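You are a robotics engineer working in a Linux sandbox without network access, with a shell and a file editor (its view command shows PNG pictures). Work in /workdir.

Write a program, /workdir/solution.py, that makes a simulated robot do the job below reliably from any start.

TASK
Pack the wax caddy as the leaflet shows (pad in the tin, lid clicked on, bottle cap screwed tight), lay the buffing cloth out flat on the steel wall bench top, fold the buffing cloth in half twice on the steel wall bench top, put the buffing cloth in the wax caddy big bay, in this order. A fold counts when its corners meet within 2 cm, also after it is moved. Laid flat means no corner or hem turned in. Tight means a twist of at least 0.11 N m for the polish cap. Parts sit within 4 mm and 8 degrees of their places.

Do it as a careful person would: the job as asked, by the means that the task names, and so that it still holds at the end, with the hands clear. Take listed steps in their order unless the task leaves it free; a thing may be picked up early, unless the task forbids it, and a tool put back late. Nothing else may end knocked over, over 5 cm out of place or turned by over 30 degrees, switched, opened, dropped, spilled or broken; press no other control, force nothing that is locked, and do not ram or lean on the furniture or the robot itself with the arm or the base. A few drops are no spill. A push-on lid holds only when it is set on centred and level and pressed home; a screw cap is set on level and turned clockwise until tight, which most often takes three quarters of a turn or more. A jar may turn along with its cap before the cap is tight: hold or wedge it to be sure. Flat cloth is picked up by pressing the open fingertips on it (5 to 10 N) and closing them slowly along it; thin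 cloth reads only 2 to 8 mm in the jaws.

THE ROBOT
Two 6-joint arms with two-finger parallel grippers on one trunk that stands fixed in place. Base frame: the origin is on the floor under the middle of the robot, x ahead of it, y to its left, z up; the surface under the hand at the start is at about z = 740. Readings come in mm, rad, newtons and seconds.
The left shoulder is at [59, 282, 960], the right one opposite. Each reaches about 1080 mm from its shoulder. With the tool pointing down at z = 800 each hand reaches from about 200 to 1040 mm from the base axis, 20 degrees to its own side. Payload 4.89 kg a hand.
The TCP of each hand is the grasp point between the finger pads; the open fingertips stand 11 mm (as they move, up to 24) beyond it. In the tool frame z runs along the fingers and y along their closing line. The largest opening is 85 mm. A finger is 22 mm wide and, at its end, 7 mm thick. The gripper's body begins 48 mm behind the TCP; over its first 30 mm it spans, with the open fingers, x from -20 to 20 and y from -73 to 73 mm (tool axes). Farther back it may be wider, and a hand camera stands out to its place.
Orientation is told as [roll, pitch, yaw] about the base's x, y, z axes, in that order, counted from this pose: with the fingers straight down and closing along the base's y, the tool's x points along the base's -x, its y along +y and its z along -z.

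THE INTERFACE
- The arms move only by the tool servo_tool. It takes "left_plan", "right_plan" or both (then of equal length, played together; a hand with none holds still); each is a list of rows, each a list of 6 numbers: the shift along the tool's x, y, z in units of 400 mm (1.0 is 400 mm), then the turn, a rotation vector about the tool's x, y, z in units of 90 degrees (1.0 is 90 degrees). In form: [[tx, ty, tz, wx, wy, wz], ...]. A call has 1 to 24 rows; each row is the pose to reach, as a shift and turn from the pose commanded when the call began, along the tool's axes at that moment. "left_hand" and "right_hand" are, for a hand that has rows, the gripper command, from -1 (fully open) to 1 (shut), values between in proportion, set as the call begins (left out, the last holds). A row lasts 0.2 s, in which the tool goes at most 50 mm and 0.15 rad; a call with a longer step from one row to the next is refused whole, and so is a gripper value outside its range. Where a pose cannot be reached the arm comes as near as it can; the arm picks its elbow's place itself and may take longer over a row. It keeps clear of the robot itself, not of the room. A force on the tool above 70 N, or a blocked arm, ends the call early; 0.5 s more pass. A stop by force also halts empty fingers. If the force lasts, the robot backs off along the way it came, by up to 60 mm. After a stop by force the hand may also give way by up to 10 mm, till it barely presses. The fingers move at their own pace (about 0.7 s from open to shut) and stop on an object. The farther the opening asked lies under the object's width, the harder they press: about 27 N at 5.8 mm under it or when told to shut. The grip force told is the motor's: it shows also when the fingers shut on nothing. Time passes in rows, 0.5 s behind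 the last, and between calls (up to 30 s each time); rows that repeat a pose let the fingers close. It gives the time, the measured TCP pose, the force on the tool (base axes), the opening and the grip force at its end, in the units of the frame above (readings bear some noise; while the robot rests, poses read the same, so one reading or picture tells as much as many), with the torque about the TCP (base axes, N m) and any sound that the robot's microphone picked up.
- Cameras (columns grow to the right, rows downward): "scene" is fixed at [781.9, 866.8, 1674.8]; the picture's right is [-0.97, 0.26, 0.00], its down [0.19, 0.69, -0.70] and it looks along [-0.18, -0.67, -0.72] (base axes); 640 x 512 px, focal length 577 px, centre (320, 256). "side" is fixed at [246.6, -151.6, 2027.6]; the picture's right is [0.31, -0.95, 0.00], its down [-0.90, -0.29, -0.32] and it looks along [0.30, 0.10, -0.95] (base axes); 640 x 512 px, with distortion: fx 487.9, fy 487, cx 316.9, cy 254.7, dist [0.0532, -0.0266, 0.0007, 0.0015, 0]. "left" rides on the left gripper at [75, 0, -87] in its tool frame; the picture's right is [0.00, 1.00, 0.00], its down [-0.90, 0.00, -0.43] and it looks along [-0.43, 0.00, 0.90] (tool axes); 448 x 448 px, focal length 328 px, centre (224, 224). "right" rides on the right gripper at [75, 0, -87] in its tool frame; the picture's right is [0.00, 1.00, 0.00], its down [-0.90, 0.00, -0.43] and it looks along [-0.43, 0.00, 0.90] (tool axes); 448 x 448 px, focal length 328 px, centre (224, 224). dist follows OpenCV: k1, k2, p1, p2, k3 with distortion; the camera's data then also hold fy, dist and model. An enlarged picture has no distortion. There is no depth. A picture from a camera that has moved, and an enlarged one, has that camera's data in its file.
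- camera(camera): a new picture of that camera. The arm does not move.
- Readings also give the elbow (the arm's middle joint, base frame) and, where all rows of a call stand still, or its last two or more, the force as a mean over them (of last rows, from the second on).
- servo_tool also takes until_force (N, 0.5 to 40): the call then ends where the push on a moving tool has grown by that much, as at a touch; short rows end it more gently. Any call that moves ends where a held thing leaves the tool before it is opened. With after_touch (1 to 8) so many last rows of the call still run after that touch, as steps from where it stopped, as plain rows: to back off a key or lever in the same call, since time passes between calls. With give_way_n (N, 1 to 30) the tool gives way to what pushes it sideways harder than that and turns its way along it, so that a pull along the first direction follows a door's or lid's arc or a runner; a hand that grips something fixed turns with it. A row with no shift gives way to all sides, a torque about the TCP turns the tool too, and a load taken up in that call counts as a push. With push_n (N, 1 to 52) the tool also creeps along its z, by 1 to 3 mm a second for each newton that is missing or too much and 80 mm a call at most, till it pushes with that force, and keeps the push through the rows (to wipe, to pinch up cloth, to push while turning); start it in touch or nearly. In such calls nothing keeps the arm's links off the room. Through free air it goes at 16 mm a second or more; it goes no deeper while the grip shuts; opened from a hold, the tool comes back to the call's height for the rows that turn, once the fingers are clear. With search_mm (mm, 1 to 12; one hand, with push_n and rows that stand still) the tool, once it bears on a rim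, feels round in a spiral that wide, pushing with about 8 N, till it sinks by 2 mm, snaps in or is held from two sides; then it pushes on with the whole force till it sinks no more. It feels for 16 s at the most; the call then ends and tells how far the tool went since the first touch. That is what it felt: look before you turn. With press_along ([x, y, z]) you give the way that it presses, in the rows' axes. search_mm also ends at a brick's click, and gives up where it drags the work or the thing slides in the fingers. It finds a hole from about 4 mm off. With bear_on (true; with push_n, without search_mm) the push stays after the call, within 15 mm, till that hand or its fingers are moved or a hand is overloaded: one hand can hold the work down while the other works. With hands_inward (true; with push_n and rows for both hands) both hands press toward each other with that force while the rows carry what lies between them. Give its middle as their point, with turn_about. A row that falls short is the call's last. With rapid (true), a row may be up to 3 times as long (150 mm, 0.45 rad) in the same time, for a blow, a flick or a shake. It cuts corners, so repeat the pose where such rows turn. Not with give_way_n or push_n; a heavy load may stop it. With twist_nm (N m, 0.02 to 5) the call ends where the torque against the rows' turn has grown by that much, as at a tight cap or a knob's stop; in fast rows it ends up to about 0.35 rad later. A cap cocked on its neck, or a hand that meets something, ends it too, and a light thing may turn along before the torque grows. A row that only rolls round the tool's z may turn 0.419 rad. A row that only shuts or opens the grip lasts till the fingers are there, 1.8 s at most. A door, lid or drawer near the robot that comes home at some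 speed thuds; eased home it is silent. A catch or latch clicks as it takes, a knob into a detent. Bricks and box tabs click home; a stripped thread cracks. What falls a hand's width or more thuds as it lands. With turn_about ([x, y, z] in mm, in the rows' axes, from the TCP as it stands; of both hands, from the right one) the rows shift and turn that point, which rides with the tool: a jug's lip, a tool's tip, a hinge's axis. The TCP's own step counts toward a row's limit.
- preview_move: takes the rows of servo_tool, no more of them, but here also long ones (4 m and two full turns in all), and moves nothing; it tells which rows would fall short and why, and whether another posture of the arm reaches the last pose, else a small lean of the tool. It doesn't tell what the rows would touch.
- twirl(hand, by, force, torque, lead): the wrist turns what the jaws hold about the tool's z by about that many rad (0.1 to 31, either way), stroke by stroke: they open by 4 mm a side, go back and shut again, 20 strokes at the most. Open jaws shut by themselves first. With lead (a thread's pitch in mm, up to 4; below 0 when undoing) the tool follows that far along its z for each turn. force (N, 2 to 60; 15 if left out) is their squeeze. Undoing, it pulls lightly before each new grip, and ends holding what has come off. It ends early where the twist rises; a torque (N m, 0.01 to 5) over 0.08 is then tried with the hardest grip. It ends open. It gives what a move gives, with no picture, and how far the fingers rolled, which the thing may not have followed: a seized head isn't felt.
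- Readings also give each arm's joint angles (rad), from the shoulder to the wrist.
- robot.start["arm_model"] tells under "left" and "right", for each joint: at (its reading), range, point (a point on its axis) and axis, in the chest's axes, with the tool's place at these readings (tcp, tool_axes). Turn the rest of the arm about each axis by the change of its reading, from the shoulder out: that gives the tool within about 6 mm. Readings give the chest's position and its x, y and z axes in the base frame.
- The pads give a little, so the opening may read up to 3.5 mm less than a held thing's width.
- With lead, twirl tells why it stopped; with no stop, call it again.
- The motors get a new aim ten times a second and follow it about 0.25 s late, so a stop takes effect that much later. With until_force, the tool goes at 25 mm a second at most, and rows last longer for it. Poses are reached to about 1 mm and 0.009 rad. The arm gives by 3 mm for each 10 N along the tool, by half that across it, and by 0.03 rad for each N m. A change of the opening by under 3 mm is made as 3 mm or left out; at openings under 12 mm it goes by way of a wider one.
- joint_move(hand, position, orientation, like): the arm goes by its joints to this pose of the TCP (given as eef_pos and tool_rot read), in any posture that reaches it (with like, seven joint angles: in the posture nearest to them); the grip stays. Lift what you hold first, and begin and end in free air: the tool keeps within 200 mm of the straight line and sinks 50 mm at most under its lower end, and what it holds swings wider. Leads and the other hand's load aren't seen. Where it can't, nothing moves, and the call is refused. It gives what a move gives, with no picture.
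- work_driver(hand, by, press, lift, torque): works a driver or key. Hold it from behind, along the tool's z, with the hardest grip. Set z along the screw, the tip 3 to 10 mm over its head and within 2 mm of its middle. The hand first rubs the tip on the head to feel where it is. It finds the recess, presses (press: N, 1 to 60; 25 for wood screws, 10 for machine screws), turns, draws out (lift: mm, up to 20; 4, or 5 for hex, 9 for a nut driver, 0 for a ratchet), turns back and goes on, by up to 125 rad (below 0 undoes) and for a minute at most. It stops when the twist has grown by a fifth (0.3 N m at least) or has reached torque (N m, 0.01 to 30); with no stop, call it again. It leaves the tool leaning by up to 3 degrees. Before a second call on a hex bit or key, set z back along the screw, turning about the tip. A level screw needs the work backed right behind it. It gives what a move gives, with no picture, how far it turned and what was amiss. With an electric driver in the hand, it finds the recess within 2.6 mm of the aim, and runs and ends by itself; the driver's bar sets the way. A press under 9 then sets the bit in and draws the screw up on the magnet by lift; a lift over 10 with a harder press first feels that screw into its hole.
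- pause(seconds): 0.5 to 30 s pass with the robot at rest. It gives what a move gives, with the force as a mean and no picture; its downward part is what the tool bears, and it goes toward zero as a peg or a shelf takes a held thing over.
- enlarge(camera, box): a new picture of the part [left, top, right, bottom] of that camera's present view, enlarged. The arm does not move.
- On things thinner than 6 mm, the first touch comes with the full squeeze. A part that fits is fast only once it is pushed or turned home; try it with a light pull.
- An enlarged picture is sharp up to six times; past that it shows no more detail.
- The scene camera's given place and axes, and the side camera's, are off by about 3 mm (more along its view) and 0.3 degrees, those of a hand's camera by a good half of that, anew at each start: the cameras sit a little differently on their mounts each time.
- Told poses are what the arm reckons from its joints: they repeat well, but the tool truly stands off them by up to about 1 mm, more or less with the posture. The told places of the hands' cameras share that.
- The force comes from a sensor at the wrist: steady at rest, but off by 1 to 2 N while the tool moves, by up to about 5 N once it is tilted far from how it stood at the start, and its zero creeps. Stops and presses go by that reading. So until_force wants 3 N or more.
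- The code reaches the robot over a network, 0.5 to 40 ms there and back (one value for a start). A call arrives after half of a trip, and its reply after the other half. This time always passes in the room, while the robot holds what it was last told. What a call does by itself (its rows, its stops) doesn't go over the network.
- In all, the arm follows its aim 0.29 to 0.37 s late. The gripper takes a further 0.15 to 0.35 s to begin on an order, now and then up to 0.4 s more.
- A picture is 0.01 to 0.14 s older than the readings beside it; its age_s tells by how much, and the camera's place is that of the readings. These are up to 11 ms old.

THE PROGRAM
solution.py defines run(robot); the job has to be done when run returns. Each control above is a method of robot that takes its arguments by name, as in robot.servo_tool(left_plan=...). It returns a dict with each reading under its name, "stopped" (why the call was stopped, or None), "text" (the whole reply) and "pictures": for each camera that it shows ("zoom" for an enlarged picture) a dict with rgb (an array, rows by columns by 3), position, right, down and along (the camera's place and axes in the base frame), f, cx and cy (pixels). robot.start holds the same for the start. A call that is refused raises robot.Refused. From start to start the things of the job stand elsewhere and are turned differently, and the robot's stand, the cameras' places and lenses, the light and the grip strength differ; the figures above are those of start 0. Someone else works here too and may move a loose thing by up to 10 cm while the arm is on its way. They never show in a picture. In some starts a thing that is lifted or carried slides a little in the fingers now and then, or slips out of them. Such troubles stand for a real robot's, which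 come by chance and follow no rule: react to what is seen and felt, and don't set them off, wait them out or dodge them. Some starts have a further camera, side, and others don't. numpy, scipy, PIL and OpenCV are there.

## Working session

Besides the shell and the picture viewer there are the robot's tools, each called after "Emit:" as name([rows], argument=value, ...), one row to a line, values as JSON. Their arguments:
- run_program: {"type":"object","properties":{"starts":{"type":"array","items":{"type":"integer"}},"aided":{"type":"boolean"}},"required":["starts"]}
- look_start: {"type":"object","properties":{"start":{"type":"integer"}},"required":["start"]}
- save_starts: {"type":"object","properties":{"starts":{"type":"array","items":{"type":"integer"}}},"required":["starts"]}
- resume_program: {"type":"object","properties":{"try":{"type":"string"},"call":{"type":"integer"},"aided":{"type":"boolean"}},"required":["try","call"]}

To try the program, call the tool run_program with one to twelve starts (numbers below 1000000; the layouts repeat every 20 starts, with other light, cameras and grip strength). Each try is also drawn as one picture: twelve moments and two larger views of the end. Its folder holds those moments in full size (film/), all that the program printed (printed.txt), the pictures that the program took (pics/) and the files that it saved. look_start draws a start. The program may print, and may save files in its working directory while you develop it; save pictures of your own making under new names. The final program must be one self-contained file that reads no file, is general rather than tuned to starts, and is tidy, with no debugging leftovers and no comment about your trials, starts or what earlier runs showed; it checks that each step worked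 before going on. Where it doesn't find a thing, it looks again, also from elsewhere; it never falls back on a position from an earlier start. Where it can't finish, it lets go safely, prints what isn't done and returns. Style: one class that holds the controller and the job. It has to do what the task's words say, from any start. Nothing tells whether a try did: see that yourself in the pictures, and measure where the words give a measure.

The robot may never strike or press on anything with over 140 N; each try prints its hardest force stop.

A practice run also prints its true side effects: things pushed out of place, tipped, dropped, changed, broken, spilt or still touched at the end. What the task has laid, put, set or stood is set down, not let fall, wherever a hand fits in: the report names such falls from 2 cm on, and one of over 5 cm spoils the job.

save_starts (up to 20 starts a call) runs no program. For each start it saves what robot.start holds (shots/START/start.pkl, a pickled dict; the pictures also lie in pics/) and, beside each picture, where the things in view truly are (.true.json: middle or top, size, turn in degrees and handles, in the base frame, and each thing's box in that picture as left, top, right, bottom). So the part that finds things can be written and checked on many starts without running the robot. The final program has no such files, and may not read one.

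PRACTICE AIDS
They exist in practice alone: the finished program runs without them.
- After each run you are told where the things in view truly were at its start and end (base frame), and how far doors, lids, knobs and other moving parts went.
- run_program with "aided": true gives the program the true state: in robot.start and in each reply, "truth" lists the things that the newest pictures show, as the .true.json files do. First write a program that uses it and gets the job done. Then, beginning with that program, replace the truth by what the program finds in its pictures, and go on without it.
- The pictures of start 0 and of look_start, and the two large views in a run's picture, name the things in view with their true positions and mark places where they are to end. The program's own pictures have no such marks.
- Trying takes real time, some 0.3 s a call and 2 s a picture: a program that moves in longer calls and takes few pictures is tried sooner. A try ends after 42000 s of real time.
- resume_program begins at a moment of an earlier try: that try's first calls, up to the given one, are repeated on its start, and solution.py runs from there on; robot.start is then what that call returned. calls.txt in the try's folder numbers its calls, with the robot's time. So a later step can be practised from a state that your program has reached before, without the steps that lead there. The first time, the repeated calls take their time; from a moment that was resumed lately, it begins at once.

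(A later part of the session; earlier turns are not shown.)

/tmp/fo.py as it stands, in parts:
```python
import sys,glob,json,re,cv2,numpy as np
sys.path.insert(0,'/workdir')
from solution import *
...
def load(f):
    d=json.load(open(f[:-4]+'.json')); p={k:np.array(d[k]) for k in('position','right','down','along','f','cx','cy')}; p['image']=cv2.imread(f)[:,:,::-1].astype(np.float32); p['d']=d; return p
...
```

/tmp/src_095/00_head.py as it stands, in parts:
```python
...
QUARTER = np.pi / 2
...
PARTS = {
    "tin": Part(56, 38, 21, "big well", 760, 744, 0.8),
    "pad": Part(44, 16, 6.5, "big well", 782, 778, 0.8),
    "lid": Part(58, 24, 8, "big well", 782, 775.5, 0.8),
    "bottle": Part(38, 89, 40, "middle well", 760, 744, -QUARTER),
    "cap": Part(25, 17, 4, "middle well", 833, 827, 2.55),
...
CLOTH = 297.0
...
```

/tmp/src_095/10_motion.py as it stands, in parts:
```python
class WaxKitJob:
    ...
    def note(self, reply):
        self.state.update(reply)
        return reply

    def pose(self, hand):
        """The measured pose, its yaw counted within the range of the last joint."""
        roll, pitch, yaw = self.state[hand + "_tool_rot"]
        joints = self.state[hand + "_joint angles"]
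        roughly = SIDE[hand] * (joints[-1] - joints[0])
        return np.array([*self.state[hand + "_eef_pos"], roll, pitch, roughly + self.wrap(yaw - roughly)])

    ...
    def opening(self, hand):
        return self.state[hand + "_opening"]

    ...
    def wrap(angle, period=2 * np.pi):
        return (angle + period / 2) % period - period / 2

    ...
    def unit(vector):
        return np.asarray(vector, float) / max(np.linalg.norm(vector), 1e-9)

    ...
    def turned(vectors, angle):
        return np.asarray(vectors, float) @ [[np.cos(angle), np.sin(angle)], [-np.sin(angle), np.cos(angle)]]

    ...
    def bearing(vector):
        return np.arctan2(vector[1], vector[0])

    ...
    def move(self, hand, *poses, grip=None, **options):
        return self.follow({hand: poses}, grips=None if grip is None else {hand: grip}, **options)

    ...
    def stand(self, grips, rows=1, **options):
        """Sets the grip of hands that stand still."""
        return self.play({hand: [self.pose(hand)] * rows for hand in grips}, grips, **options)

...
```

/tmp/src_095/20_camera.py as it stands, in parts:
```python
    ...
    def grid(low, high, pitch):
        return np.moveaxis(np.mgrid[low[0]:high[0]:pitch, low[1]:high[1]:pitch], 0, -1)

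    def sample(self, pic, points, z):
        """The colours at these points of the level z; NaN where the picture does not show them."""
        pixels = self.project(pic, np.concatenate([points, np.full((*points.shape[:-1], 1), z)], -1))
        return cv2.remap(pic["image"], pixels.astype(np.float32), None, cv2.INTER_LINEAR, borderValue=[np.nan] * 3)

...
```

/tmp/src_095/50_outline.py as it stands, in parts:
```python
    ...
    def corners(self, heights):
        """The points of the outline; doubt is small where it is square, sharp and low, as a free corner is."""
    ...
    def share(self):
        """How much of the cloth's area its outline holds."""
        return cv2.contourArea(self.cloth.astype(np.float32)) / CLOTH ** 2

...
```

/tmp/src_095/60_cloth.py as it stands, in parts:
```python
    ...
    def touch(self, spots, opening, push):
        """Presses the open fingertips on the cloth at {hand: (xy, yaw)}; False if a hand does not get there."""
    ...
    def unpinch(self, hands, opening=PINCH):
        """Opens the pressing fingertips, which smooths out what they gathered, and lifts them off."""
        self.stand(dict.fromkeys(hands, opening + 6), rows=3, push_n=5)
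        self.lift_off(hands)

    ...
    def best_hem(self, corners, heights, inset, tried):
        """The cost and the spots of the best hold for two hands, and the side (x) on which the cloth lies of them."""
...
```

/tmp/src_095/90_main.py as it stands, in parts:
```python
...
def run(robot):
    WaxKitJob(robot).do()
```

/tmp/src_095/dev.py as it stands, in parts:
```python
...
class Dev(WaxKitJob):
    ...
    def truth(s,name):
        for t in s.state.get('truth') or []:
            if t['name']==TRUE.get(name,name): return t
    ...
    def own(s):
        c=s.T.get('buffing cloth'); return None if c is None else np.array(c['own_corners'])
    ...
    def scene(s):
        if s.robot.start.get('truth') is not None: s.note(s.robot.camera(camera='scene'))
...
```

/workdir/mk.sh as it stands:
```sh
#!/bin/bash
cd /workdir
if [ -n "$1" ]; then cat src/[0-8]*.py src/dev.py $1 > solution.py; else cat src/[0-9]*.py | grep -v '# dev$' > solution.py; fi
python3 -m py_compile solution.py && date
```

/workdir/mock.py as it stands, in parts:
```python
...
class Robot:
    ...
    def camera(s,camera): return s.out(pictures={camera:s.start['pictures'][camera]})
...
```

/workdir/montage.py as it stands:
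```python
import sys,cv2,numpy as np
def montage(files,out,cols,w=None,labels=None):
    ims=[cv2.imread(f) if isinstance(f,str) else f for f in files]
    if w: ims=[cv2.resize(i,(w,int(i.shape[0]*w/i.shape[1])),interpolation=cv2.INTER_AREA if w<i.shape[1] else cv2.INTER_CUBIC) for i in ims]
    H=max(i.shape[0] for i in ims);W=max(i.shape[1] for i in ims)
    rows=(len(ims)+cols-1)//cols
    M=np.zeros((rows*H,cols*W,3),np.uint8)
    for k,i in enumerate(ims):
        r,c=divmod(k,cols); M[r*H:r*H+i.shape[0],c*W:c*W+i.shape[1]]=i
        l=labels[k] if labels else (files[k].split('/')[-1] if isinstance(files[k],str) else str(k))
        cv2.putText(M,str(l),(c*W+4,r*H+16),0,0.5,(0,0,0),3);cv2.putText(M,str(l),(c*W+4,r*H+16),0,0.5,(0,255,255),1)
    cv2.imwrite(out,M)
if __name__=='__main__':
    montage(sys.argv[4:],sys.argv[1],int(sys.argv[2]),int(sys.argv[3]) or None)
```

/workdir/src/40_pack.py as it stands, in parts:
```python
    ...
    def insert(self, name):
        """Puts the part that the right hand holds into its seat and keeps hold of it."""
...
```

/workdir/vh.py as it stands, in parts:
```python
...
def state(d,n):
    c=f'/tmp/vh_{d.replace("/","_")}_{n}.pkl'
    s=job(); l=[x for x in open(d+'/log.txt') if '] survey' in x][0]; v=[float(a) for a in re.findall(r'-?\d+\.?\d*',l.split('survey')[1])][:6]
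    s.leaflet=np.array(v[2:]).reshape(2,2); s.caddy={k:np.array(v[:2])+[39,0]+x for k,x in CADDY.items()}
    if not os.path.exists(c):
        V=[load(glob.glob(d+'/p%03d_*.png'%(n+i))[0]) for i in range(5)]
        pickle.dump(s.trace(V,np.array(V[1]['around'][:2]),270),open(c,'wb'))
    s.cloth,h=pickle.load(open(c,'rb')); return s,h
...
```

```bash
cd /workdir && cat > /tmp/dec.py <<'E'
import sys,pickle
sys.path.insert(0,'/tmp'); sys.path.insert(0,'/workdir')
from fo import *
import types
from montage import montage
D=pickle.load(open('/tmp/ds.pkl','rb'))
def job(run,i,cls=WaxKitJob):
    d=D[run]; s=cls(types.SimpleNamespace(start={})); s.caddy=d['caddy']; s.leaflet=d['leaflet']; s.packed=list(PARTS)
    s.work=np.array([min(760, s.leaflet[:, 0].min() - 45) - 195, max(s.caddy["bay"][1] + 380, 10)])
    r=d['R'][i]; s.cloth=r['cloth']; return s,r
def draw(run,i,res=None,cls=WaxKitJob,half=215):
    s,r=job(run,i,cls); mid=(s.cloth.min(0)+s.cloth.max(0))/2
    pts=s.grid(mid-half,mid+half,1.0)[:2*half,:2*half]
    ims=[s.sample(load(f'runs/{run}/pics/{n:03d}_zoom.png'),pts,743) for n in r['ids']]
    im=ims[0]
    for k in (1,2,4,3): im=np.where(np.isnan(im),ims[k],im)
    im=np.nan_to_num(im).astype(np.uint8)[::-1,::-1,::-1].copy()
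    P=lambda xy:(int(mid[1]+half-xy[1]),int(mid[0]+half-xy[0]))
    C=s.corners(r['h'])
    for c in C:
        if c.doubt<8: cv2.putText(im,'%.1f'%c.doubt,(P(c.xy)[0]-12,P(c.xy)[1]+4),0,.6,(0,0,0),4); cv2.putText(im,'%.1f'%c.doubt,(P(c.xy)[0]-12,P(c.xy)[1]+4),0,.6,(255,255,255),1)
    cost,spots,side=res or s.best_hem(C,r['h'],30,[])
    for h,(xy,yaw) in spots.items():
        for k in (-18,18): cv2.circle(im,P(xy+s.turned([0,k],yaw)),5,(0,255,0) if h=='left' else (0,0,255),-1)
    return im,f'{run[9:]}/{i} {s.share():.2f} c{cost:.1f} s{side} x{mid[0]:.0f}'
if __name__=='__main__':
    lo,hi=float(sys.argv[1]),float(sys.argv[2]); T=[]
    for st in sys.argv[3:]:
        st,*rng=st.split(':'); run=[k for k in D if k.endswith('start'+st)][0]
        for i,r in list(enumerate(D[run]['R']))[slice(*map(int,rng)) if rng else slice(None)]:
            if lo<cv2.contourArea(r['cloth'].astype(np.float32))/CLOTH**2<hi: T.append(draw(run,i))
    print(len(T)); T=T[:35]
    montage([t[0] for t in T],'m1.png',7,280,[t[1] for t in T])
E
python3 /tmp/dec.py .48 .81 215 223 
```

```text
29
```

View /workdir/m1.png

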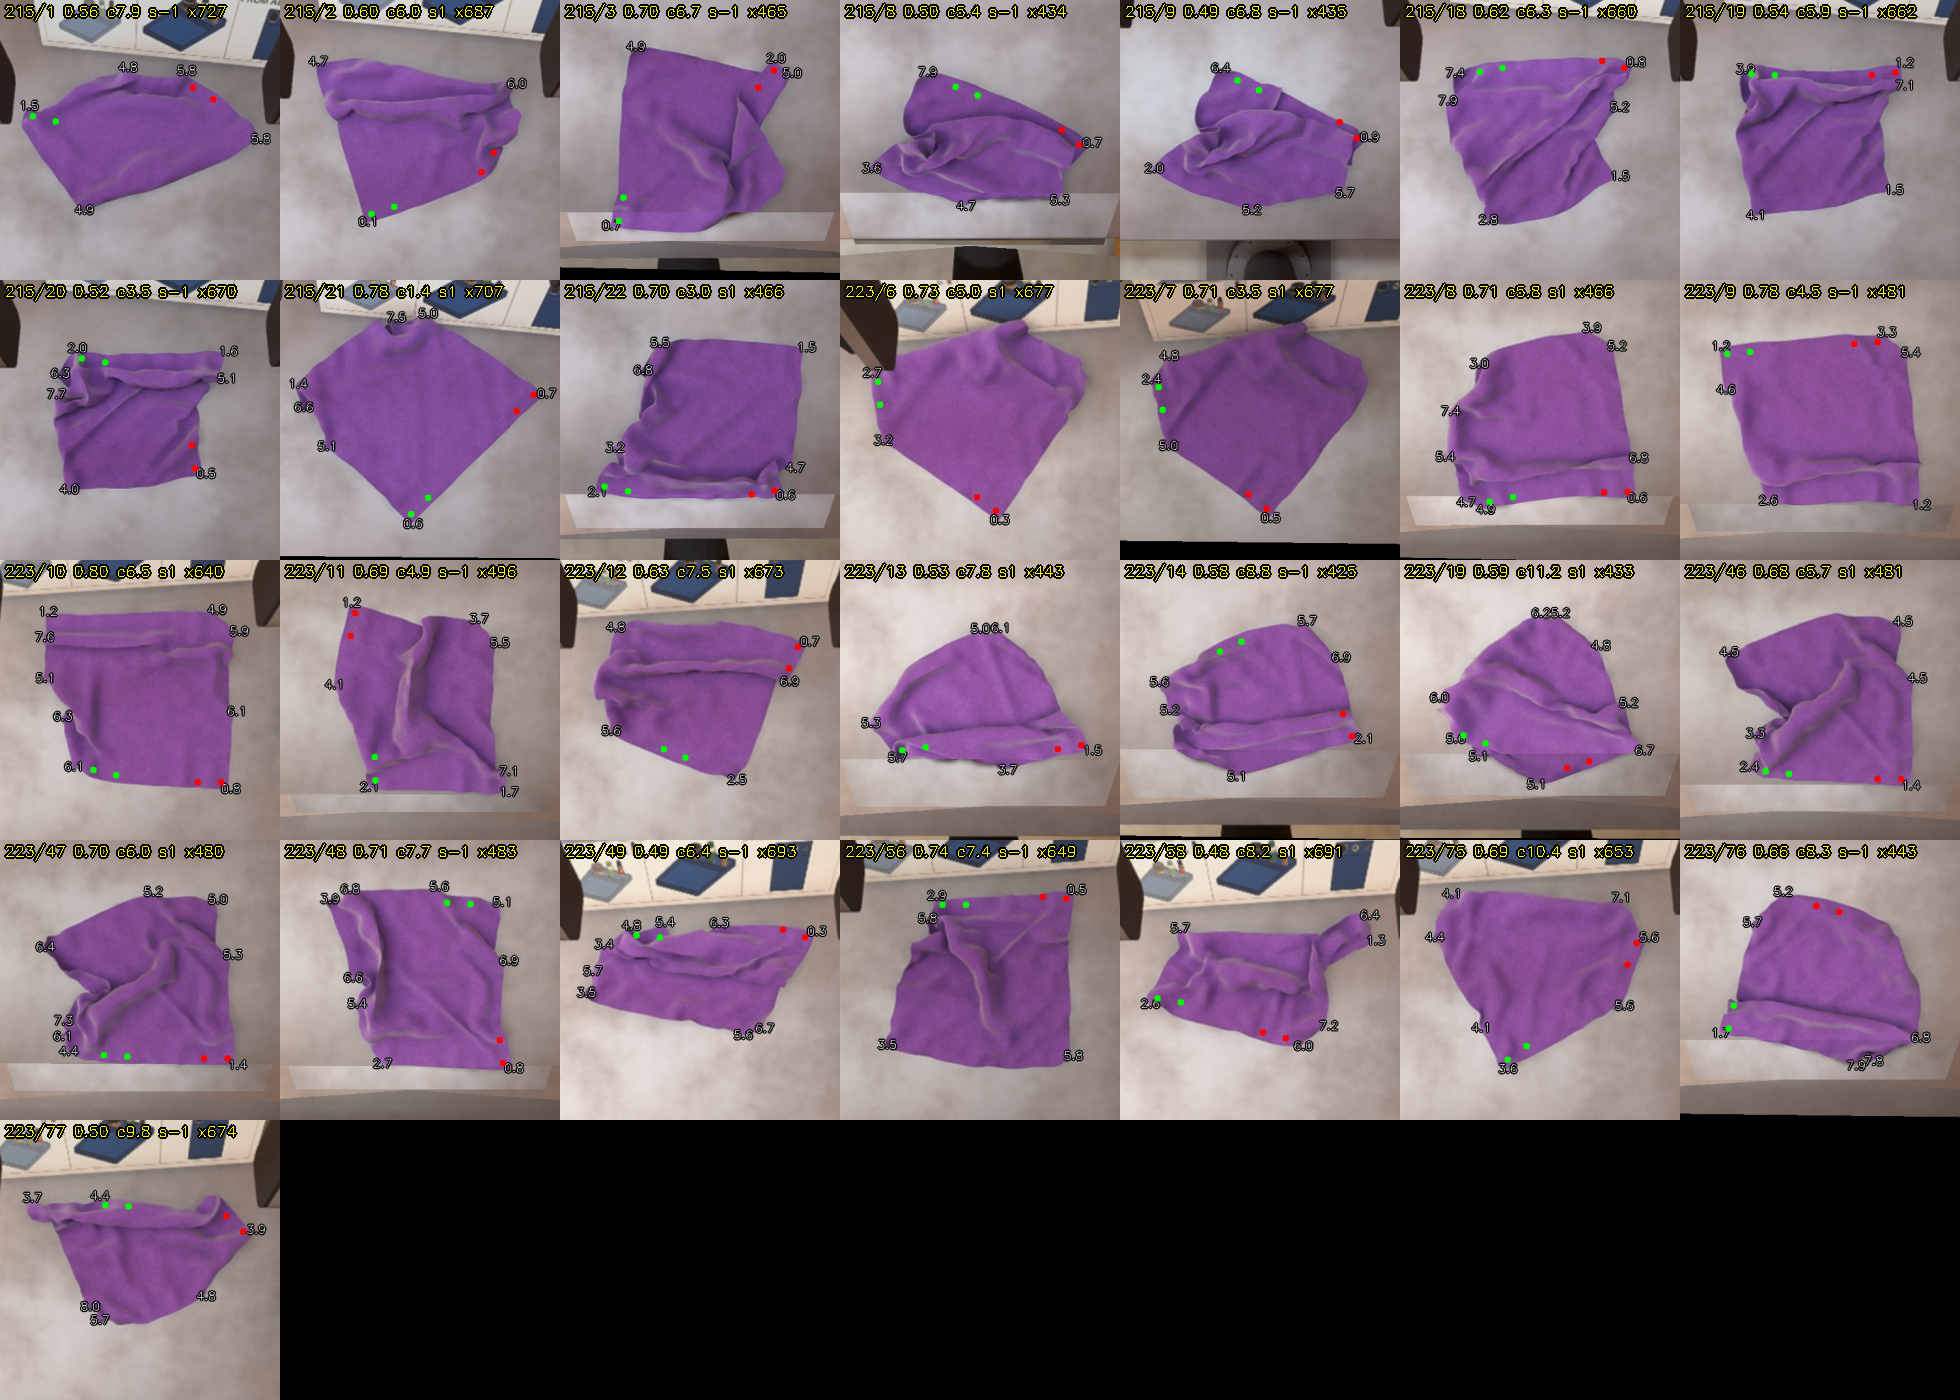

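```bash
cd /workdir && python3 - <<'E'
import pickle,cv2,numpy as np
D=pickle.load(open('/tmp/ds.pkl','rb'))
for k in ('095_start218','095_start221','095_start219','095_start223','070_start187'):
    print(k,[(i,int(100*cv2.contourArea(r['cloth'].astype(np.float32))/297**2)) for i,r in enumerate(D[k]['R'])][:50])
E
python3 /tmp/dec.py 0 1.1 218:8:14 221:4:11 219:6:14 223:41:47 187:9:16; sed -n '395,425p' runs/095_start219/calls.txt | tr '\n' ';'
```

```text
095_start218 [(0, 30), (1, 27), (2, 32), (3, 64), (4, 88), (5, 92), (6, 97), (7, 28), (8, 39), (9, 43), (10, 45), (11, 33), (12, 43), (13, 93)]
095_start221 [(0, 30), (1, 48), (2, 67), (3, 88), (4, 98), (5, 24), (6, 22), (7, 30), (8, 65), (9, 96), (10, 99)]
095_start219 [(0, 30), (1, 31), (2, 83), (3, 93), (4, 85), (5, 97), (6, 25), (7, 22), (8, 20), (9, 30), (10, 41), (11, 26), (12, 20), (13, 28), (14, 29), (15, 25), (16, 26), (17, 23), (18, 24), (19, 61), (20, 62), (21, 61), (22, 63), (23, 59), (24, 62), (25, 54), (26, 39), (27, 38), (28, 34), (29, 37), (30, 37), (31, 37), (32, 37), (33, 39), (34, 37), (35, 25), (36, 25), (37, 57), (38, 60), (39, 84), (40, 90), (41, 86), (42, 93), (43, 93), (44, 95), (45, 90), (46, 95), (47, 96), (48, 92), (49, 96)]
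095_start223 [(0, 30), (1, 37), (2, 31), (3, 29), (4, 37), (5, 35), (6, 72), (7, 71), (8, 71), (9, 77), (10, 80), (11, 69), (12, 62), (13, 53), (14, 57), (15, 32), (16, 33), (17, 43), (18, 28), (19, 58), (20, 24), (21, 25), (22, 28), (23, 44), (24, 39), (25, 29), (26, 22), (27, 23), (28, 31), (29, 92), (30, 95), (31, 83), (32, 86), (33, 85), (34, 81), (35, 95), (36, 87), (37, 96), (38, 88), (39, 93), (40, 97), (41, 23), (42, 23), (43, 24), (44, 29), (45, 43), (46, 68), (47, 69), (48, 70), (49, 48)]
070_start187 [(0, 35), (1, 34), (2, 44), (3, 77), (4, 95), (5, 87), (6, 94), (7, 92), (8, 96), (9, 25), (10, 34), (11, 60), (12, 42), (13, 67), (14, 71), (15, 63), (16, 55), (17, 63), (18, 53), (19, 52), (20, 50), (21, 34), (22, 48), (23, 49), (24, 66), (25, 69), (26, 72), (27, 91), (28, 91), (29, 91), (30, 91), (31, 90), (32, 96), (33, 96), (34, 25), (35, 25), (36, 24)]
34
395 601.0 s servo_tool;396 602.2 s servo_tool;397 604.9 s servo_tool;398 608.0 s servo_tool;399 610.4 s servo_tool;400 612.2 s servo_tool;401 613.2 s pause;402 613.3 s enlarge;403 615.5 s servo_tool;404 616.6 s servo_tool;405 617.6 s pause;406 617.6 s enlarge;407 620.1 s servo_tool;408 622.3 s servo_tool;409 622.3 s enlarge;410 623.7 s servo_tool;411 623.8 s enlarge;412 625.3 s servo_tool;413 625.3 s enlarge;414 626.9 s servo_tool;415 626.9 s enlarge;416 628.3 s servo_tool;417 628.3 s enlarge;418 630.0 s servo_tool;419 631.3 s servo_tool;420 632.5 s servo_tool;421 634.1 s servo_tool;422 635.6 s servo_tool;423 636.4 s servo_tool;424 638.2 s servo_tool;425 639.4 s servo_tool;
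```

View /workdir/m1.png

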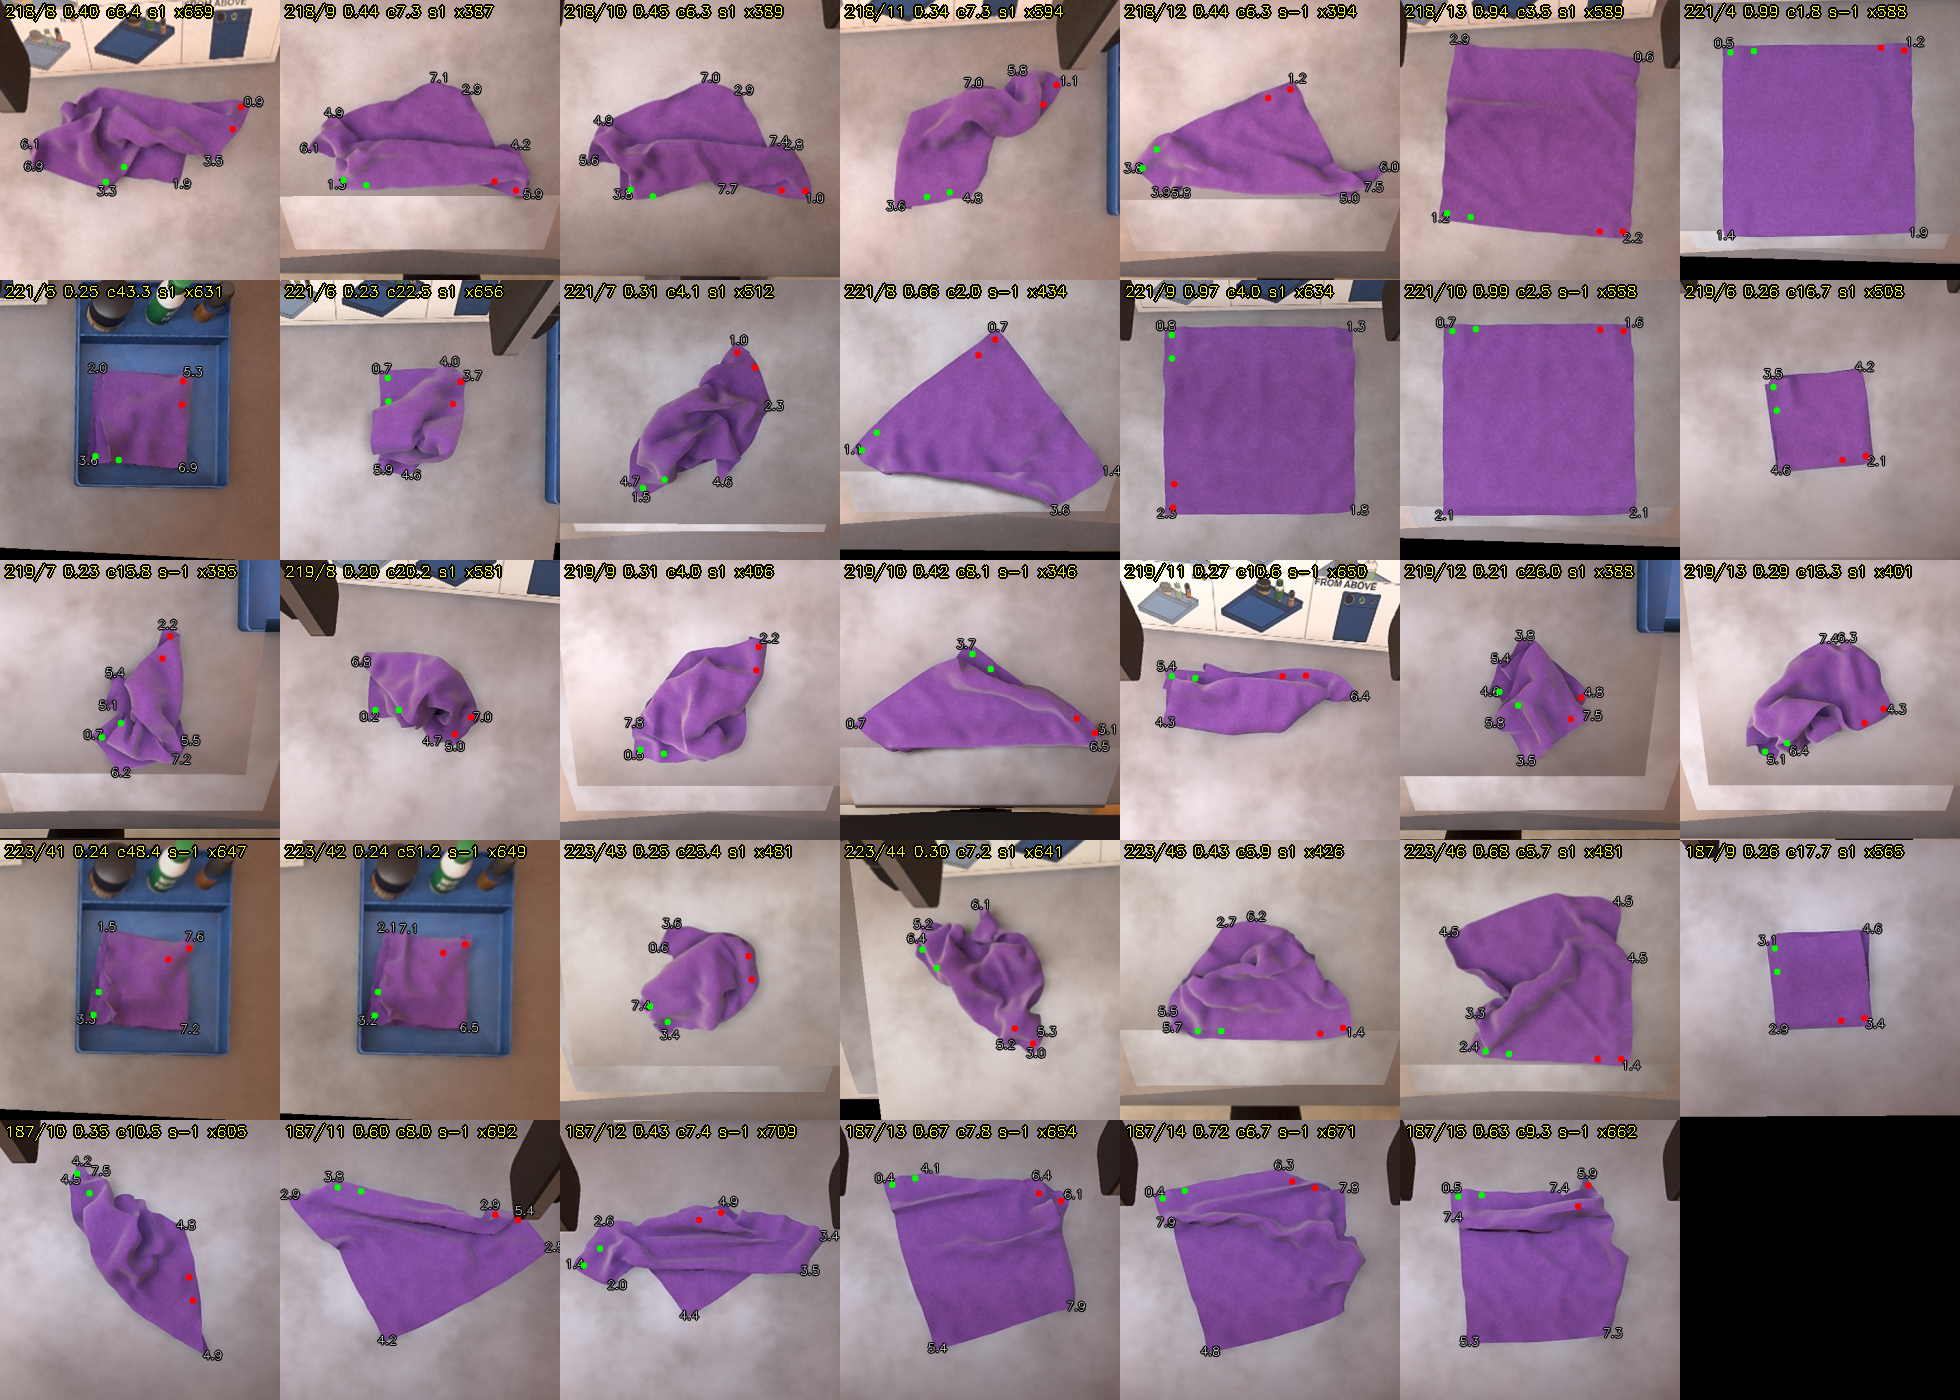

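```bash
cd /workdir && cat exps/stow0.py; cat lr.py; cat variants.txt; grep -h -A22 "def iron" runs/051_start88/solution.py | head -40; ls runs | sed 's/_.*//' | sort -u | tail -32 | tr '\n' ' '
```

```text
MID={198: [[538.2, 122.3], [466.2, 41.1], [546.0, -29.7], [614.2, 48.9]], 197: [[531.2, 120.6], [458.5, 42.5], [537.4, -29.4], [607.5, 48.7]], 176: [[497.3, 137.5], [415.4, 65.5], [489.0, -13.3], [567.4, 59.8]], 182: [[570.2, 124.2], [495.1, 46.4], [572.6, -27.2], [645.6, 49.7]], 194: [[471.1, 98.4], [399.0, 17.4], [479.5, -52.5], [549.2, 26.9]], 188: [[511.1, 176.4], [438.6, 101.6], [513.7, 27.1], [589.3, 102.7]]}
BAY={198:(591,-329),197:(593,-380),176:(592,-327),182:(691,-326),194:(586,-382),188:(589,-280)}
def variant():
    L=open('/workdir/variants.txt').read().strip().split('\n'); open('/workdir/variants.txt','w').write('\n'.join(L[1:])+'\n'); return eval('dict(%s)'%L[0]),L[0]
class St(Dev):
    depth=23; gap=56; twist=0; push=7; top=800; steps=0; pics=0; aside=0; speed=25; order=None; bend=0; endat=None; prof=None; lean=0; m='A'
    def rel(s,tag,diag=None):
        s.scene()
        if not s.truth('buffing cloth'): s.note(s.robot.camera(camera='right'))
        c=s.T['buffing cloth']; O=s.own()
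        if s.order is None: s.order=np.arange(4)
        d=O.mean(0)[:2]-np.array(c['centre'][:2]) if diag is None else diag
        R=s.turned((O-O.mean(0))[:,:2],QUARTER/2-s.bearing(d))
        print('%-8s sp %4.1f o%.1f g%.0f'%(tag,np.linalg.norm(O-O[:,None],axis=2).max(),s.opening('right'),s.state['right_grip_force']),np.c_[R,O[:,2]-740].round().astype(int).tolist(),'' if s.truth('buffing cloth') else 'stale')
        if s.pics: s.picture('left',list(c['centre']),130)
    def grab(s,start,yaw):
        s.touch({'right':(start,yaw)},s.gap,s.push)
        if s.steps: s.rel('touch')
        s.stand({'right':0},rows=2,push_n=s.push)
        if s.steps: s.rel('shut')
        s.move('right',s.pose('right')+[0,0,15,0,0,0],step=20,hold=2); s.rel('trial')
    def stow(s,middles,heel):
        centre = middles.mean(0)
        heel = min(middles + np.roll(middles, 1, 0) - centre, key=lambda xy: np.linalg.norm(xy - heel))
        ahead, forward = s.unit(heel - centre), DIAGONALS[3]; depth=s.depth
        start, end = heel - depth * ahead + s.turned([0,s.aside],s.bearing(-ahead)), s.caddy["bay"] + (98 - depth) * forward
        if s.endat: end=s.caddy['bay']+s.endat
        forward=s.turned(forward,s.bend)
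        s.grab(start,s.bearing(-ahead)+s.twist)
        turns = [start, end - np.clip((end - start) @ forward, 0, 330) * forward, end]
        tail, way = centre, [s.leaning(start, TABLE + 20, s.bearing(-ahead)+s.twist)]
        for first, second in zip(turns, turns[1:]):
            for xy in np.linspace(first, second, int(np.linalg.norm(second - first) / 20) + 2)[1:]:
                tail = xy + 70 * s.unit(tail - xy)
                z = np.interp(np.linalg.norm(xy - end), *(s.prof or ((0, 60, 260, 330), (760, s.top, s.top, 760))))
                way.append(s.leaning(xy, z, s.bearing(tail - xy)+s.twist, s.unit(xy-tail), s.lean*np.interp(np.linalg.norm(xy-end),(0,50,130,260,380),(0,0,1,1,0))))
        way.append(s.leaning(end, 750, way[-1][5]))
        if s.steps:
            for part in np.array_split(np.array(way),s.steps):
                s.move('right',*part,step=s.speed); s.rel('d%.0f'%np.linalg.norm(part[-1][:2]-end))
        else: s.move('right',*way,step=s.speed); s.rel('in bay')
        s.unpinch(['right'],s.gap); s.rel('let go'); c=s.T['buffing cloth']; print('mid',(np.array(c['centre'][:2])-s.caddy['bay']).round(),'corner',(s.own().mean(0)[:2]-s.caddy['bay']).round())
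def run(robot):
    import traceback,os,re
    k=int(re.findall(r'start(\d+)',os.getcwd())[-1]); s=St(robot); V,txt=variant(); print('VAR',txt); s.__dict__.update(V)
    try:
        s.caddy={'bay':np.array(BAY[k],float)}; m=np.array(MID[k])
        if s.pics: s.fly({'left':[s.eye(s.caddy['bay']+(-80,170),260,(120,380))]})
        s.rel('start'); s.stow(m,m.mean(0)-100)
        s.move('right',s.eye(s.caddy['bay'],410,yaw=-QUARTER),step=60,turn=.3,rapid=True); s.picture('right',[*s.caddy['bay'],744],140)
    except Exception as e: print('FAILED',repr(e),traceback.format_exc()[-600:])
    print([l for l in open('log.txt') if 'SHORT' in l or 'STOP' in l])
"""python3 lr.py runs... : short log of resume experiments"""
import sys,re,glob
for r in sys.argv[1:]:
  for d in sorted(glob.glob(f'runs/{r}_start*')):
    print('==',d[5:])
    for l in open(d+'/log.txt'):
        if 'GAUGE' in l: l=l[:l.index('spread')]+'\n'
        l=re.sub(r'^\[[^]]*\] *','',l.rstrip()); l=re.sub(r' \[[^]]*\] F\[[^]]*\]','',l); print(' ',l.replace(', ',',')[:150])

    def iron(self, corner):
        """Strokes a raised corner flat from within, while the other hand holds the cloth down."""
        middle = self.cloth.mean(0)
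        outward = self.unit(corner - middle)
        hand, yaw = "left" if outward[1] > 0 else "right", self.wrap(self.bearing(outward) - QUARTER, np.pi)
        if self.touch({hand: (corner - 50 * outward, yaw), OTHER[hand]: (middle - 70 * outward, 0.0)}, 10, 4):
            self.stand({OTHER[hand]: 10}, rows=3, push_n=14, bear_on=True)
            self.move(hand, self.at(corner - 4 * outward, self.pose(hand)[2], yaw), step=5, push_n=4)
            self.stand({hand: 10}, rows=8, push_n=15)
            self.say("ironed")  # dev
            self.lift_off(HANDS)

    def flatten(self):
        """Works the cloth by its free corners till it is seen to lie flat."""
        around, tried, hauls, ironed, stubborn = self.cloth.mean(0), [], [], 0, False
        while self.rounds < ROUNDS:
            self.rounds += 1
            heights = self.view_cloth(around)
            corners, tips, around = self.corners(heights), list(self.tips(heights)), self.cloth.mean(0)
            self.viewed(corners)  # dev
            ear = max(tips, key=lambda tip: tip.height + 2.5 * tip.blunt)
            self.lies_flat(tips) if self.share() > 0.95 and ear.height + 2.5 * ear.blunt > self.EAR and ironed < 2 else 0  # dev
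            if self.share() > 0.95 and ear.height + 2.5 * ear.blunt > self.EAR and ironed < 2:
064 065 066 067 068 069 070 071 072 073 074 075 076 077 078 079 080 081 082 083 084 085 086 087 088 089 090 091 092 093 094 095 
```

```bash
cd /workdir && cat > exps/unf0.py <<'E'
MID={198: [[538.2, 122.3], [466.2, 41.1], [546.0, -29.7], [614.2, 48.9]], 197: [[531.2, 120.6], [458.5, 42.5], [537.4, -29.4], [607.5, 48.7]], 176: [[497.3, 137.5], [415.4, 65.5], [489.0, -13.3], [567.4, 59.8]], 182: [[570.2, 124.2], [495.1, 46.4], [572.6, -27.2], [645.6, 49.7]], 194: [[471.1, 98.4], [399.0, 17.4], [479.5, -52.5], [549.2, 26.9]], 188: [[511.1, 176.4], [438.6, 101.6], [513.7, 27.1], [589.3, 102.7]]}
BAY={198:(591,-329),197:(593,-380),176:(592,-327),182:(691,-326),194:(586,-382),188:(589,-280)}
def variant():
    L=open('/workdir/variants.txt').read().strip().split('\n'); open('/workdir/variants.txt','w').write('\n'.join(L[1:])+'\n'); return eval('dict(%s)'%L[0]),L[0]
class U(Dev):
    trials=(); ref=None
    def rel(s,tag,h='right'):
        s.scene()
        if not s.truth('buffing cloth'): s.note(s.robot.camera(camera='right'))
        O=s.own()
        if s.ref is None: s.ref=O.mean(0)*[1,1,0]+[0,0,740]
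        print('%-8s o%.1f g%.0f'%(tag,s.opening(h),s.state[h+'_grip_force']),(O-s.ref).round().astype(int).tolist(),s.T['buffing cloth']['top_z'],'' if s.truth('buffing cloth') else 'stale')
    def trial(s,m,u,v,angle,gap,push,lift=70):
        """u, v: inward from the open corner along x and y; angle: of the closing line from x"""
        corner=m[0]+m[3]-m.mean(0); ex,ey=s.unit(m[3]-m[1]),s.unit(m[0]-m[2])
        xy=corner-u*ex-v*ey; yaw=s.wrap(s.bearing(ex)+angle-QUARTER,np.pi)
        print('TRIAL',u,v,angle,gap,push)
        s.touch({'right':(xy,yaw)},gap,push); s.stand({'right':0},rows=2,push_n=push); p=s.pose('right'); o=s.opening('right')
        s.move('right',p+[0,0,25,0,0,0],step=20,hold=1); print('  shut o%.1f, at 25 o%.1f'%(o,s.opening('right')))
        s.move('right',p+[-25*ex[0]-25*ey[0],-25*ex[1]-25*ey[1],lift,0,0,0],step=20,hold=2); s.rel('  up')
        s.move('right',p+[0,0,25,0,0,0],p+[0,0,3,0,0,0],step=20); s.unpinch(['right'],gap); s.rel('  down')
def run(robot):
    import traceback,os,re
    k=int(re.findall(r'start(\d+)',os.getcwd())[-1]); s=U(robot); V,txt=variant(); print('VAR',txt); s.__dict__.update(V)
    try:
        s.caddy={'bay':np.array(BAY[k],float)}; m=np.array(MID[k]); s.rel('start')
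        for t in s.trials: s.trial(m,*t)
    except Exception as e: print('FAILED',repr(e),traceback.format_exc()[-600:])
    print([l for l in open('log.txt') if 'SHORT' in l or 'STOP' in l])
E
echo "trials=[(26,26,.785,36,2.5),(26,26,-.785,30,2.5),(32,14,0,36,2.5)]" > variants.txt; ./mk.sh exps/unf0.py
```

```text
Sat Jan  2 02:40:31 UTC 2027
```

Emit:
resume_program(try="071_start197", call=462, aided=true)

```text
start 197: the program ran to its end; ended at 759 s after 34 calls; force stops 0; side effects: none; picture: runs/096_start197/film.png
truly, at the start (base frame, mm): paste wax tin middle [315.0, 226.0, 759.0], turned -13.0 degrees; polish bottle middle [381.0, 89.0, 784.0], turned -30.0 degrees; detail brush middle [553.0, -55.0, 778.0], turned 151.0 degrees; applicator pad middle [484.0, 33.0, 748.0], turned 39.0 degrees; wax tin lid middle [482.0, 159.0, 752.0], turned 117.0 degrees; polish cap middle [477.0, 271.0, 748.0], turned -117.0 degrees; buffing cloth middle [750.0, 304.0, 754.0], its own corners [[784.0, 355.0, 741.0], [851.0, 304.0, 755.0], [657.0, 223.0, 741.0], [699.0, 378.0, 741.0]], 31% lying open; steel wall bench top top [580.0, -45.0, 740.0], turned -90.0 degrees; wax caddy big bay top [591.0, -380.0, 744.0], turned -90.0 degrees; wax caddy middle [630.0, -380.0, 755.0], turned -90.0 degrees; leaflet middle [859.0, 15.0, 873.0], turned -95.0 degrees
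truly, at the end (base frame, mm): paste wax tin middle [741.0, -314.0, 763.0], turned 140.0 degrees; polish bottle middle [743.0, -390.0, 788.0], turned -52.0 degrees; detail brush middle [742.0, -457.0, 782.0], turned 149.0 degrees; applicator pad middle [741.0, -316.0, 786.0], turned -153.0 degrees; wax tin lid middle [741.0, -314.0, 786.0], turned -107.0 degrees; polish cap middle [743.0, -390.0, 831.0], turned -84.0 degrees; buffing cloth middle [544.0, 62.0, 745.0], its own corners [[627.0, 116.0, 741.0], [582.0, 100.0, 746.0], [626.0, 117.0, 754.0], [622.0, 119.0, 745.0]], 26% lying open; steel wall bench top top [580.0, -45.0, 740.0], turned -90.0 degrees; wax caddy big bay top [593.0, -380.0, 744.0], turned -90.0 degrees; leaflet middle [859.0, 15.0, 873.0], turned -95.0 degrees
VAR trials=[(26,26,.785,36,2.5),(26,26,-.785,30,2.5),(32,14,0,36,2.5)]
start    o85.2 g0 [[4, 0, 1], [-5, 2, 10], [4, -2, 11], [-4, 0, 2]] 760.0 
TRIAL 26 26 0.785 36 2.5
  shut o2.4, at 25 o2.4
  up     o2.4 g36 [[3, -2, 1], [-45, -40, 65], [4, 0, 11], [-3, 0, 2]] 828.0 
  down   o42.4 g0 [[3, 0, 1], [-19, -12, 6], [4, 0, 13], [-3, 2, 3]] 763.0 
TRIAL 26 26 -0.785 30 2.5
  shut o0.0, at 25 o0.0
  up     o0.0 g0 [[11, 0, 1], [-11, -12, 6], [14, 2, 11], [7, 2, 2]] 762.0 
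  down   o36.0 g0 [[12, 0, 1], [-12, -14, 6], [14, 2, 11], [7, 2, 2]] 761.0 
TRIAL 32 14 0 36 2.5
  shut o3.1, at 25 o2.9
  up     o2.9 g42 [[24, -6, 1], [-43, -48, 62], [23, -4, 12], [19, -2, 3]] 825.0 
  down   o42.0 g0 [[27, -6, 1], [-18, -22, 6], [26, -4, 14], [22, -2, 5]] 762.0 
[]
```

```bash
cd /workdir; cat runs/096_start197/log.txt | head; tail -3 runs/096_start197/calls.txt
```

```text
494 757.9 s servo_tool
495 759.1 s servo_tool
496 759.1 s camera
```

```bash
cd /workdir && cat > variants.txt <<'E'
trials=[(32,14,0,36,2.5)]
trials=[(14,32,1.57,36,2.5)]
trials=[(26,26,.785,36,7)]
trials=[(38,38,.785,36,2.5)]
E
```

```text
(no output)
```

Emit:
resume_program(try="071_start197", call=462, aided=true)

```text
start 197: the program ran to its end; ended at 726 s after 12 calls; force stops 0; side effects: none; picture: runs/097_start197/film.png
truly, at the start (base frame, mm): paste wax tin middle [315.0, 226.0, 759.0], turned -13.0 degrees; polish bottle middle [381.0, 89.0, 784.0], turned -30.0 degrees; detail brush middle [553.0, -55.0, 778.0], turned 151.0 degrees; applicator pad middle [484.0, 33.0, 748.0], turned 39.0 degrees; wax tin lid middle [482.0, 159.0, 752.0], turned 117.0 degrees; polish cap middle [477.0, 271.0, 748.0], turned -117.0 degrees; buffing cloth middle [750.0, 304.0, 754.0], its own corners [[784.0, 355.0, 741.0], [851.0, 304.0, 755.0], [657.0, 223.0, 741.0], [699.0, 378.0, 741.0]], 31% lying open; steel wall bench top top [580.0, -45.0, 740.0], turned -90.0 degrees; wax caddy big bay top [591.0, -380.0, 744.0], turned -90.0 degrees; wax caddy middle [630.0, -380.0, 755.0], turned -90.0 degrees; leaflet middle [859.0, 15.0, 873.0], turned -95.0 degrees
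truly, at the end (base frame, mm): paste wax tin middle [741.0, -314.0, 763.0], turned 140.0 degrees; wax tin lid middle [741.0, -314.0, 786.0], turned -107.0 degrees; polish cap middle [743.0, -390.0, 831.0], turned -84.0 degrees; buffing cloth middle [527.0, 50.0, 745.0], its own corners [[587.0, 127.0, 741.0], [569.0, 131.0, 748.0], [583.0, 127.0, 756.0], [581.0, 128.0, 742.0]], 26% lying open; steel wall bench top top [580.0, -45.0, 740.0], turned -90.0 degrees; wax caddy big bay top [593.0, -380.0, 744.0], turned -90.0 degrees; leaflet middle [859.0, 15.0, 873.0], turned -95.0 degrees; wing nut middle [510.0, 770.0, 750.0], turned -90.0 degrees; tall head nut middle [510.0, 830.0, 754.0], turned -90.0 degrees; air cleaner lid middle [590.0, 800.0, 746.0], turned -90.0 degrees
VAR trials=[(32,14,0,36,2.5)]
start    o85.2 g0 [[4, 0, 1], [-5, 2, 10], [4, -2, 11], [-4, 0, 2]] 760.0 
TRIAL 32 14 0 36 2.5
  shut o1.9, at 25 o1.9
  up     o1.9 g42 [[7, -2, 1], [-36, -32, 66], [3, -2, 16], [0, 0, 2]] 831.0 
  down   o42.0 g0 [[-13, 6, 1], [-31, 10, 8], [-17, 6, 16], [-19, 6, 2]] 761.0 
[]
```

Emit:
resume_program(try="071_start197", call=462, aided=true)

```text
start 197: the program ran to its end; ended at 727 s after 12 calls; force stops 0; side effects: none; picture: runs/098_start197/film.png
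truly, at the start (base frame, mm): paste wax tin middle [315.0, 226.0, 759.0], turned -13.0 degrees; polish bottle middle [381.0, 89.0, 784.0], turned -30.0 degrees; detail brush middle [553.0, -55.0, 778.0], turned 151.0 degrees; applicator pad middle [484.0, 33.0, 748.0], turned 39.0 degrees; wax tin lid middle [482.0, 159.0, 752.0], turned 117.0 degrees; polish cap middle [477.0, 271.0, 748.0], turned -117.0 degrees; buffing cloth middle [750.0, 304.0, 754.0], its own corners [[784.0, 355.0, 741.0], [851.0, 304.0, 755.0], [657.0, 223.0, 741.0], [699.0, 378.0, 741.0]], 31% lying open; steel wall bench top top [580.0, -45.0, 740.0], turned -90.0 degrees; wax caddy big bay top [591.0, -380.0, 744.0], turned -90.0 degrees; wax caddy middle [630.0, -380.0, 755.0], turned -90.0 degrees; leaflet middle [859.0, 15.0, 873.0], turned -95.0 degrees
truly, at the end (base frame, mm): paste wax tin middle [741.0, -314.0, 763.0], turned 140.0 degrees; wax tin lid middle [741.0, -314.0, 786.0], turned -107.0 degrees; polish cap middle [743.0, -390.0, 831.0], turned -84.0 degrees; buffing cloth middle [536.0, 51.0, 745.0], its own corners [[604.0, 125.0, 741.0], [591.0, 128.0, 748.0], [605.0, 122.0, 752.0], [596.0, 126.0, 744.0]], 26% lying open; steel wall bench top top [580.0, -45.0, 740.0], turned -90.0 degrees; wax caddy big bay top [593.0, -380.0, 744.0], turned -90.0 degrees; leaflet middle [859.0, 15.0, 873.0], turned -95.0 degrees; wing nut middle [510.0, 770.0, 750.0], turned -90.0 degrees; tall head nut middle [510.0, 830.0, 754.0], turned -90.0 degrees; air cleaner lid middle [590.0, 800.0, 746.0], turned -90.0 degrees
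VAR trials=[(14,32,1.57,36,2.5)]
start    o85.2 g0 [[4, 0, 1], [-5, 2, 10], [4, -2, 11], [-4, 0, 2]] 760.0 
TRIAL 14 32 1.57 36 2.5
  shut o1.9, at 25 o1.9
  up     o1.9 g42 [[5, 2, 1], [-29, -46, 62], [4, -2, 13], [-3, 2, 5]] 830.0 
  down   o42.0 g0 [[4, 4, 1], [-9, 6, 8], [5, 0, 12], [-4, 4, 4]] 761.0 
[]
```

Emit:
resume_program(try="071_start197", call=462, aided=true)

```text
start 197: the program ran to its end; ended at 726 s after 12 calls; force stops 0; side effects: none; picture: runs/099_start197/film.png
truly, at the start (base frame, mm): paste wax tin middle [315.0, 226.0, 759.0], turned -13.0 degrees; polish bottle middle [381.0, 89.0, 784.0], turned -30.0 degrees; detail brush middle [553.0, -55.0, 778.0], turned 151.0 degrees; applicator pad middle [484.0, 33.0, 748.0], turned 39.0 degrees; wax tin lid middle [482.0, 159.0, 752.0], turned 117.0 degrees; polish cap middle [477.0, 271.0, 748.0], turned -117.0 degrees; buffing cloth middle [750.0, 304.0, 754.0], its own corners [[784.0, 355.0, 741.0], [851.0, 304.0, 755.0], [657.0, 223.0, 741.0], [699.0, 378.0, 741.0]], 31% lying open; steel wall bench top top [580.0, -45.0, 740.0], turned -90.0 degrees; wax caddy big bay top [591.0, -380.0, 744.0], turned -90.0 degrees; wax caddy middle [630.0, -380.0, 755.0], turned -90.0 degrees; leaflet middle [859.0, 15.0, 873.0], turned -95.0 degrees
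truly, at the end (base frame, mm): paste wax tin middle [741.0, -314.0, 763.0], turned 140.0 degrees; wax tin lid middle [741.0, -314.0, 786.0], turned -107.0 degrees; polish cap middle [743.0, -390.0, 831.0], turned -84.0 degrees; buffing cloth middle [539.0, 54.0, 745.0], its own corners [[603.0, 121.0, 741.0], [587.0, 117.0, 746.0], [603.0, 121.0, 753.0], [597.0, 122.0, 742.0]], 26% lying open; steel wall bench top top [580.0, -45.0, 740.0], turned -90.0 degrees; wax caddy big bay top [593.0, -380.0, 744.0], turned -90.0 degrees; leaflet middle [859.0, 15.0, 873.0], turned -95.0 degrees; wing nut middle [510.0, 770.0, 750.0], turned -90.0 degrees; tall head nut middle [510.0, 830.0, 754.0], turned -90.0 degrees; air cleaner lid middle [590.0, 800.0, 746.0], turned -90.0 degrees
VAR trials=[(26,26,.785,36,7)]
start    o85.2 g0 [[4, 0, 1], [-5, 2, 10], [4, -2, 11], [-4, 0, 2]] 760.0 
TRIAL 26 26 0.785 36 7
  shut o1.9, at 25 o1.9
  up     o1.9 g42 [[1, -2, 1], [-43, -36, 65], [1, -4, 13], [-5, -2, 3]] 832.0 
  down   o42.0 g0 [[3, 0, 1], [-13, -4, 6], [3, 0, 13], [-3, 0, 2]] 763.0 
[]
```

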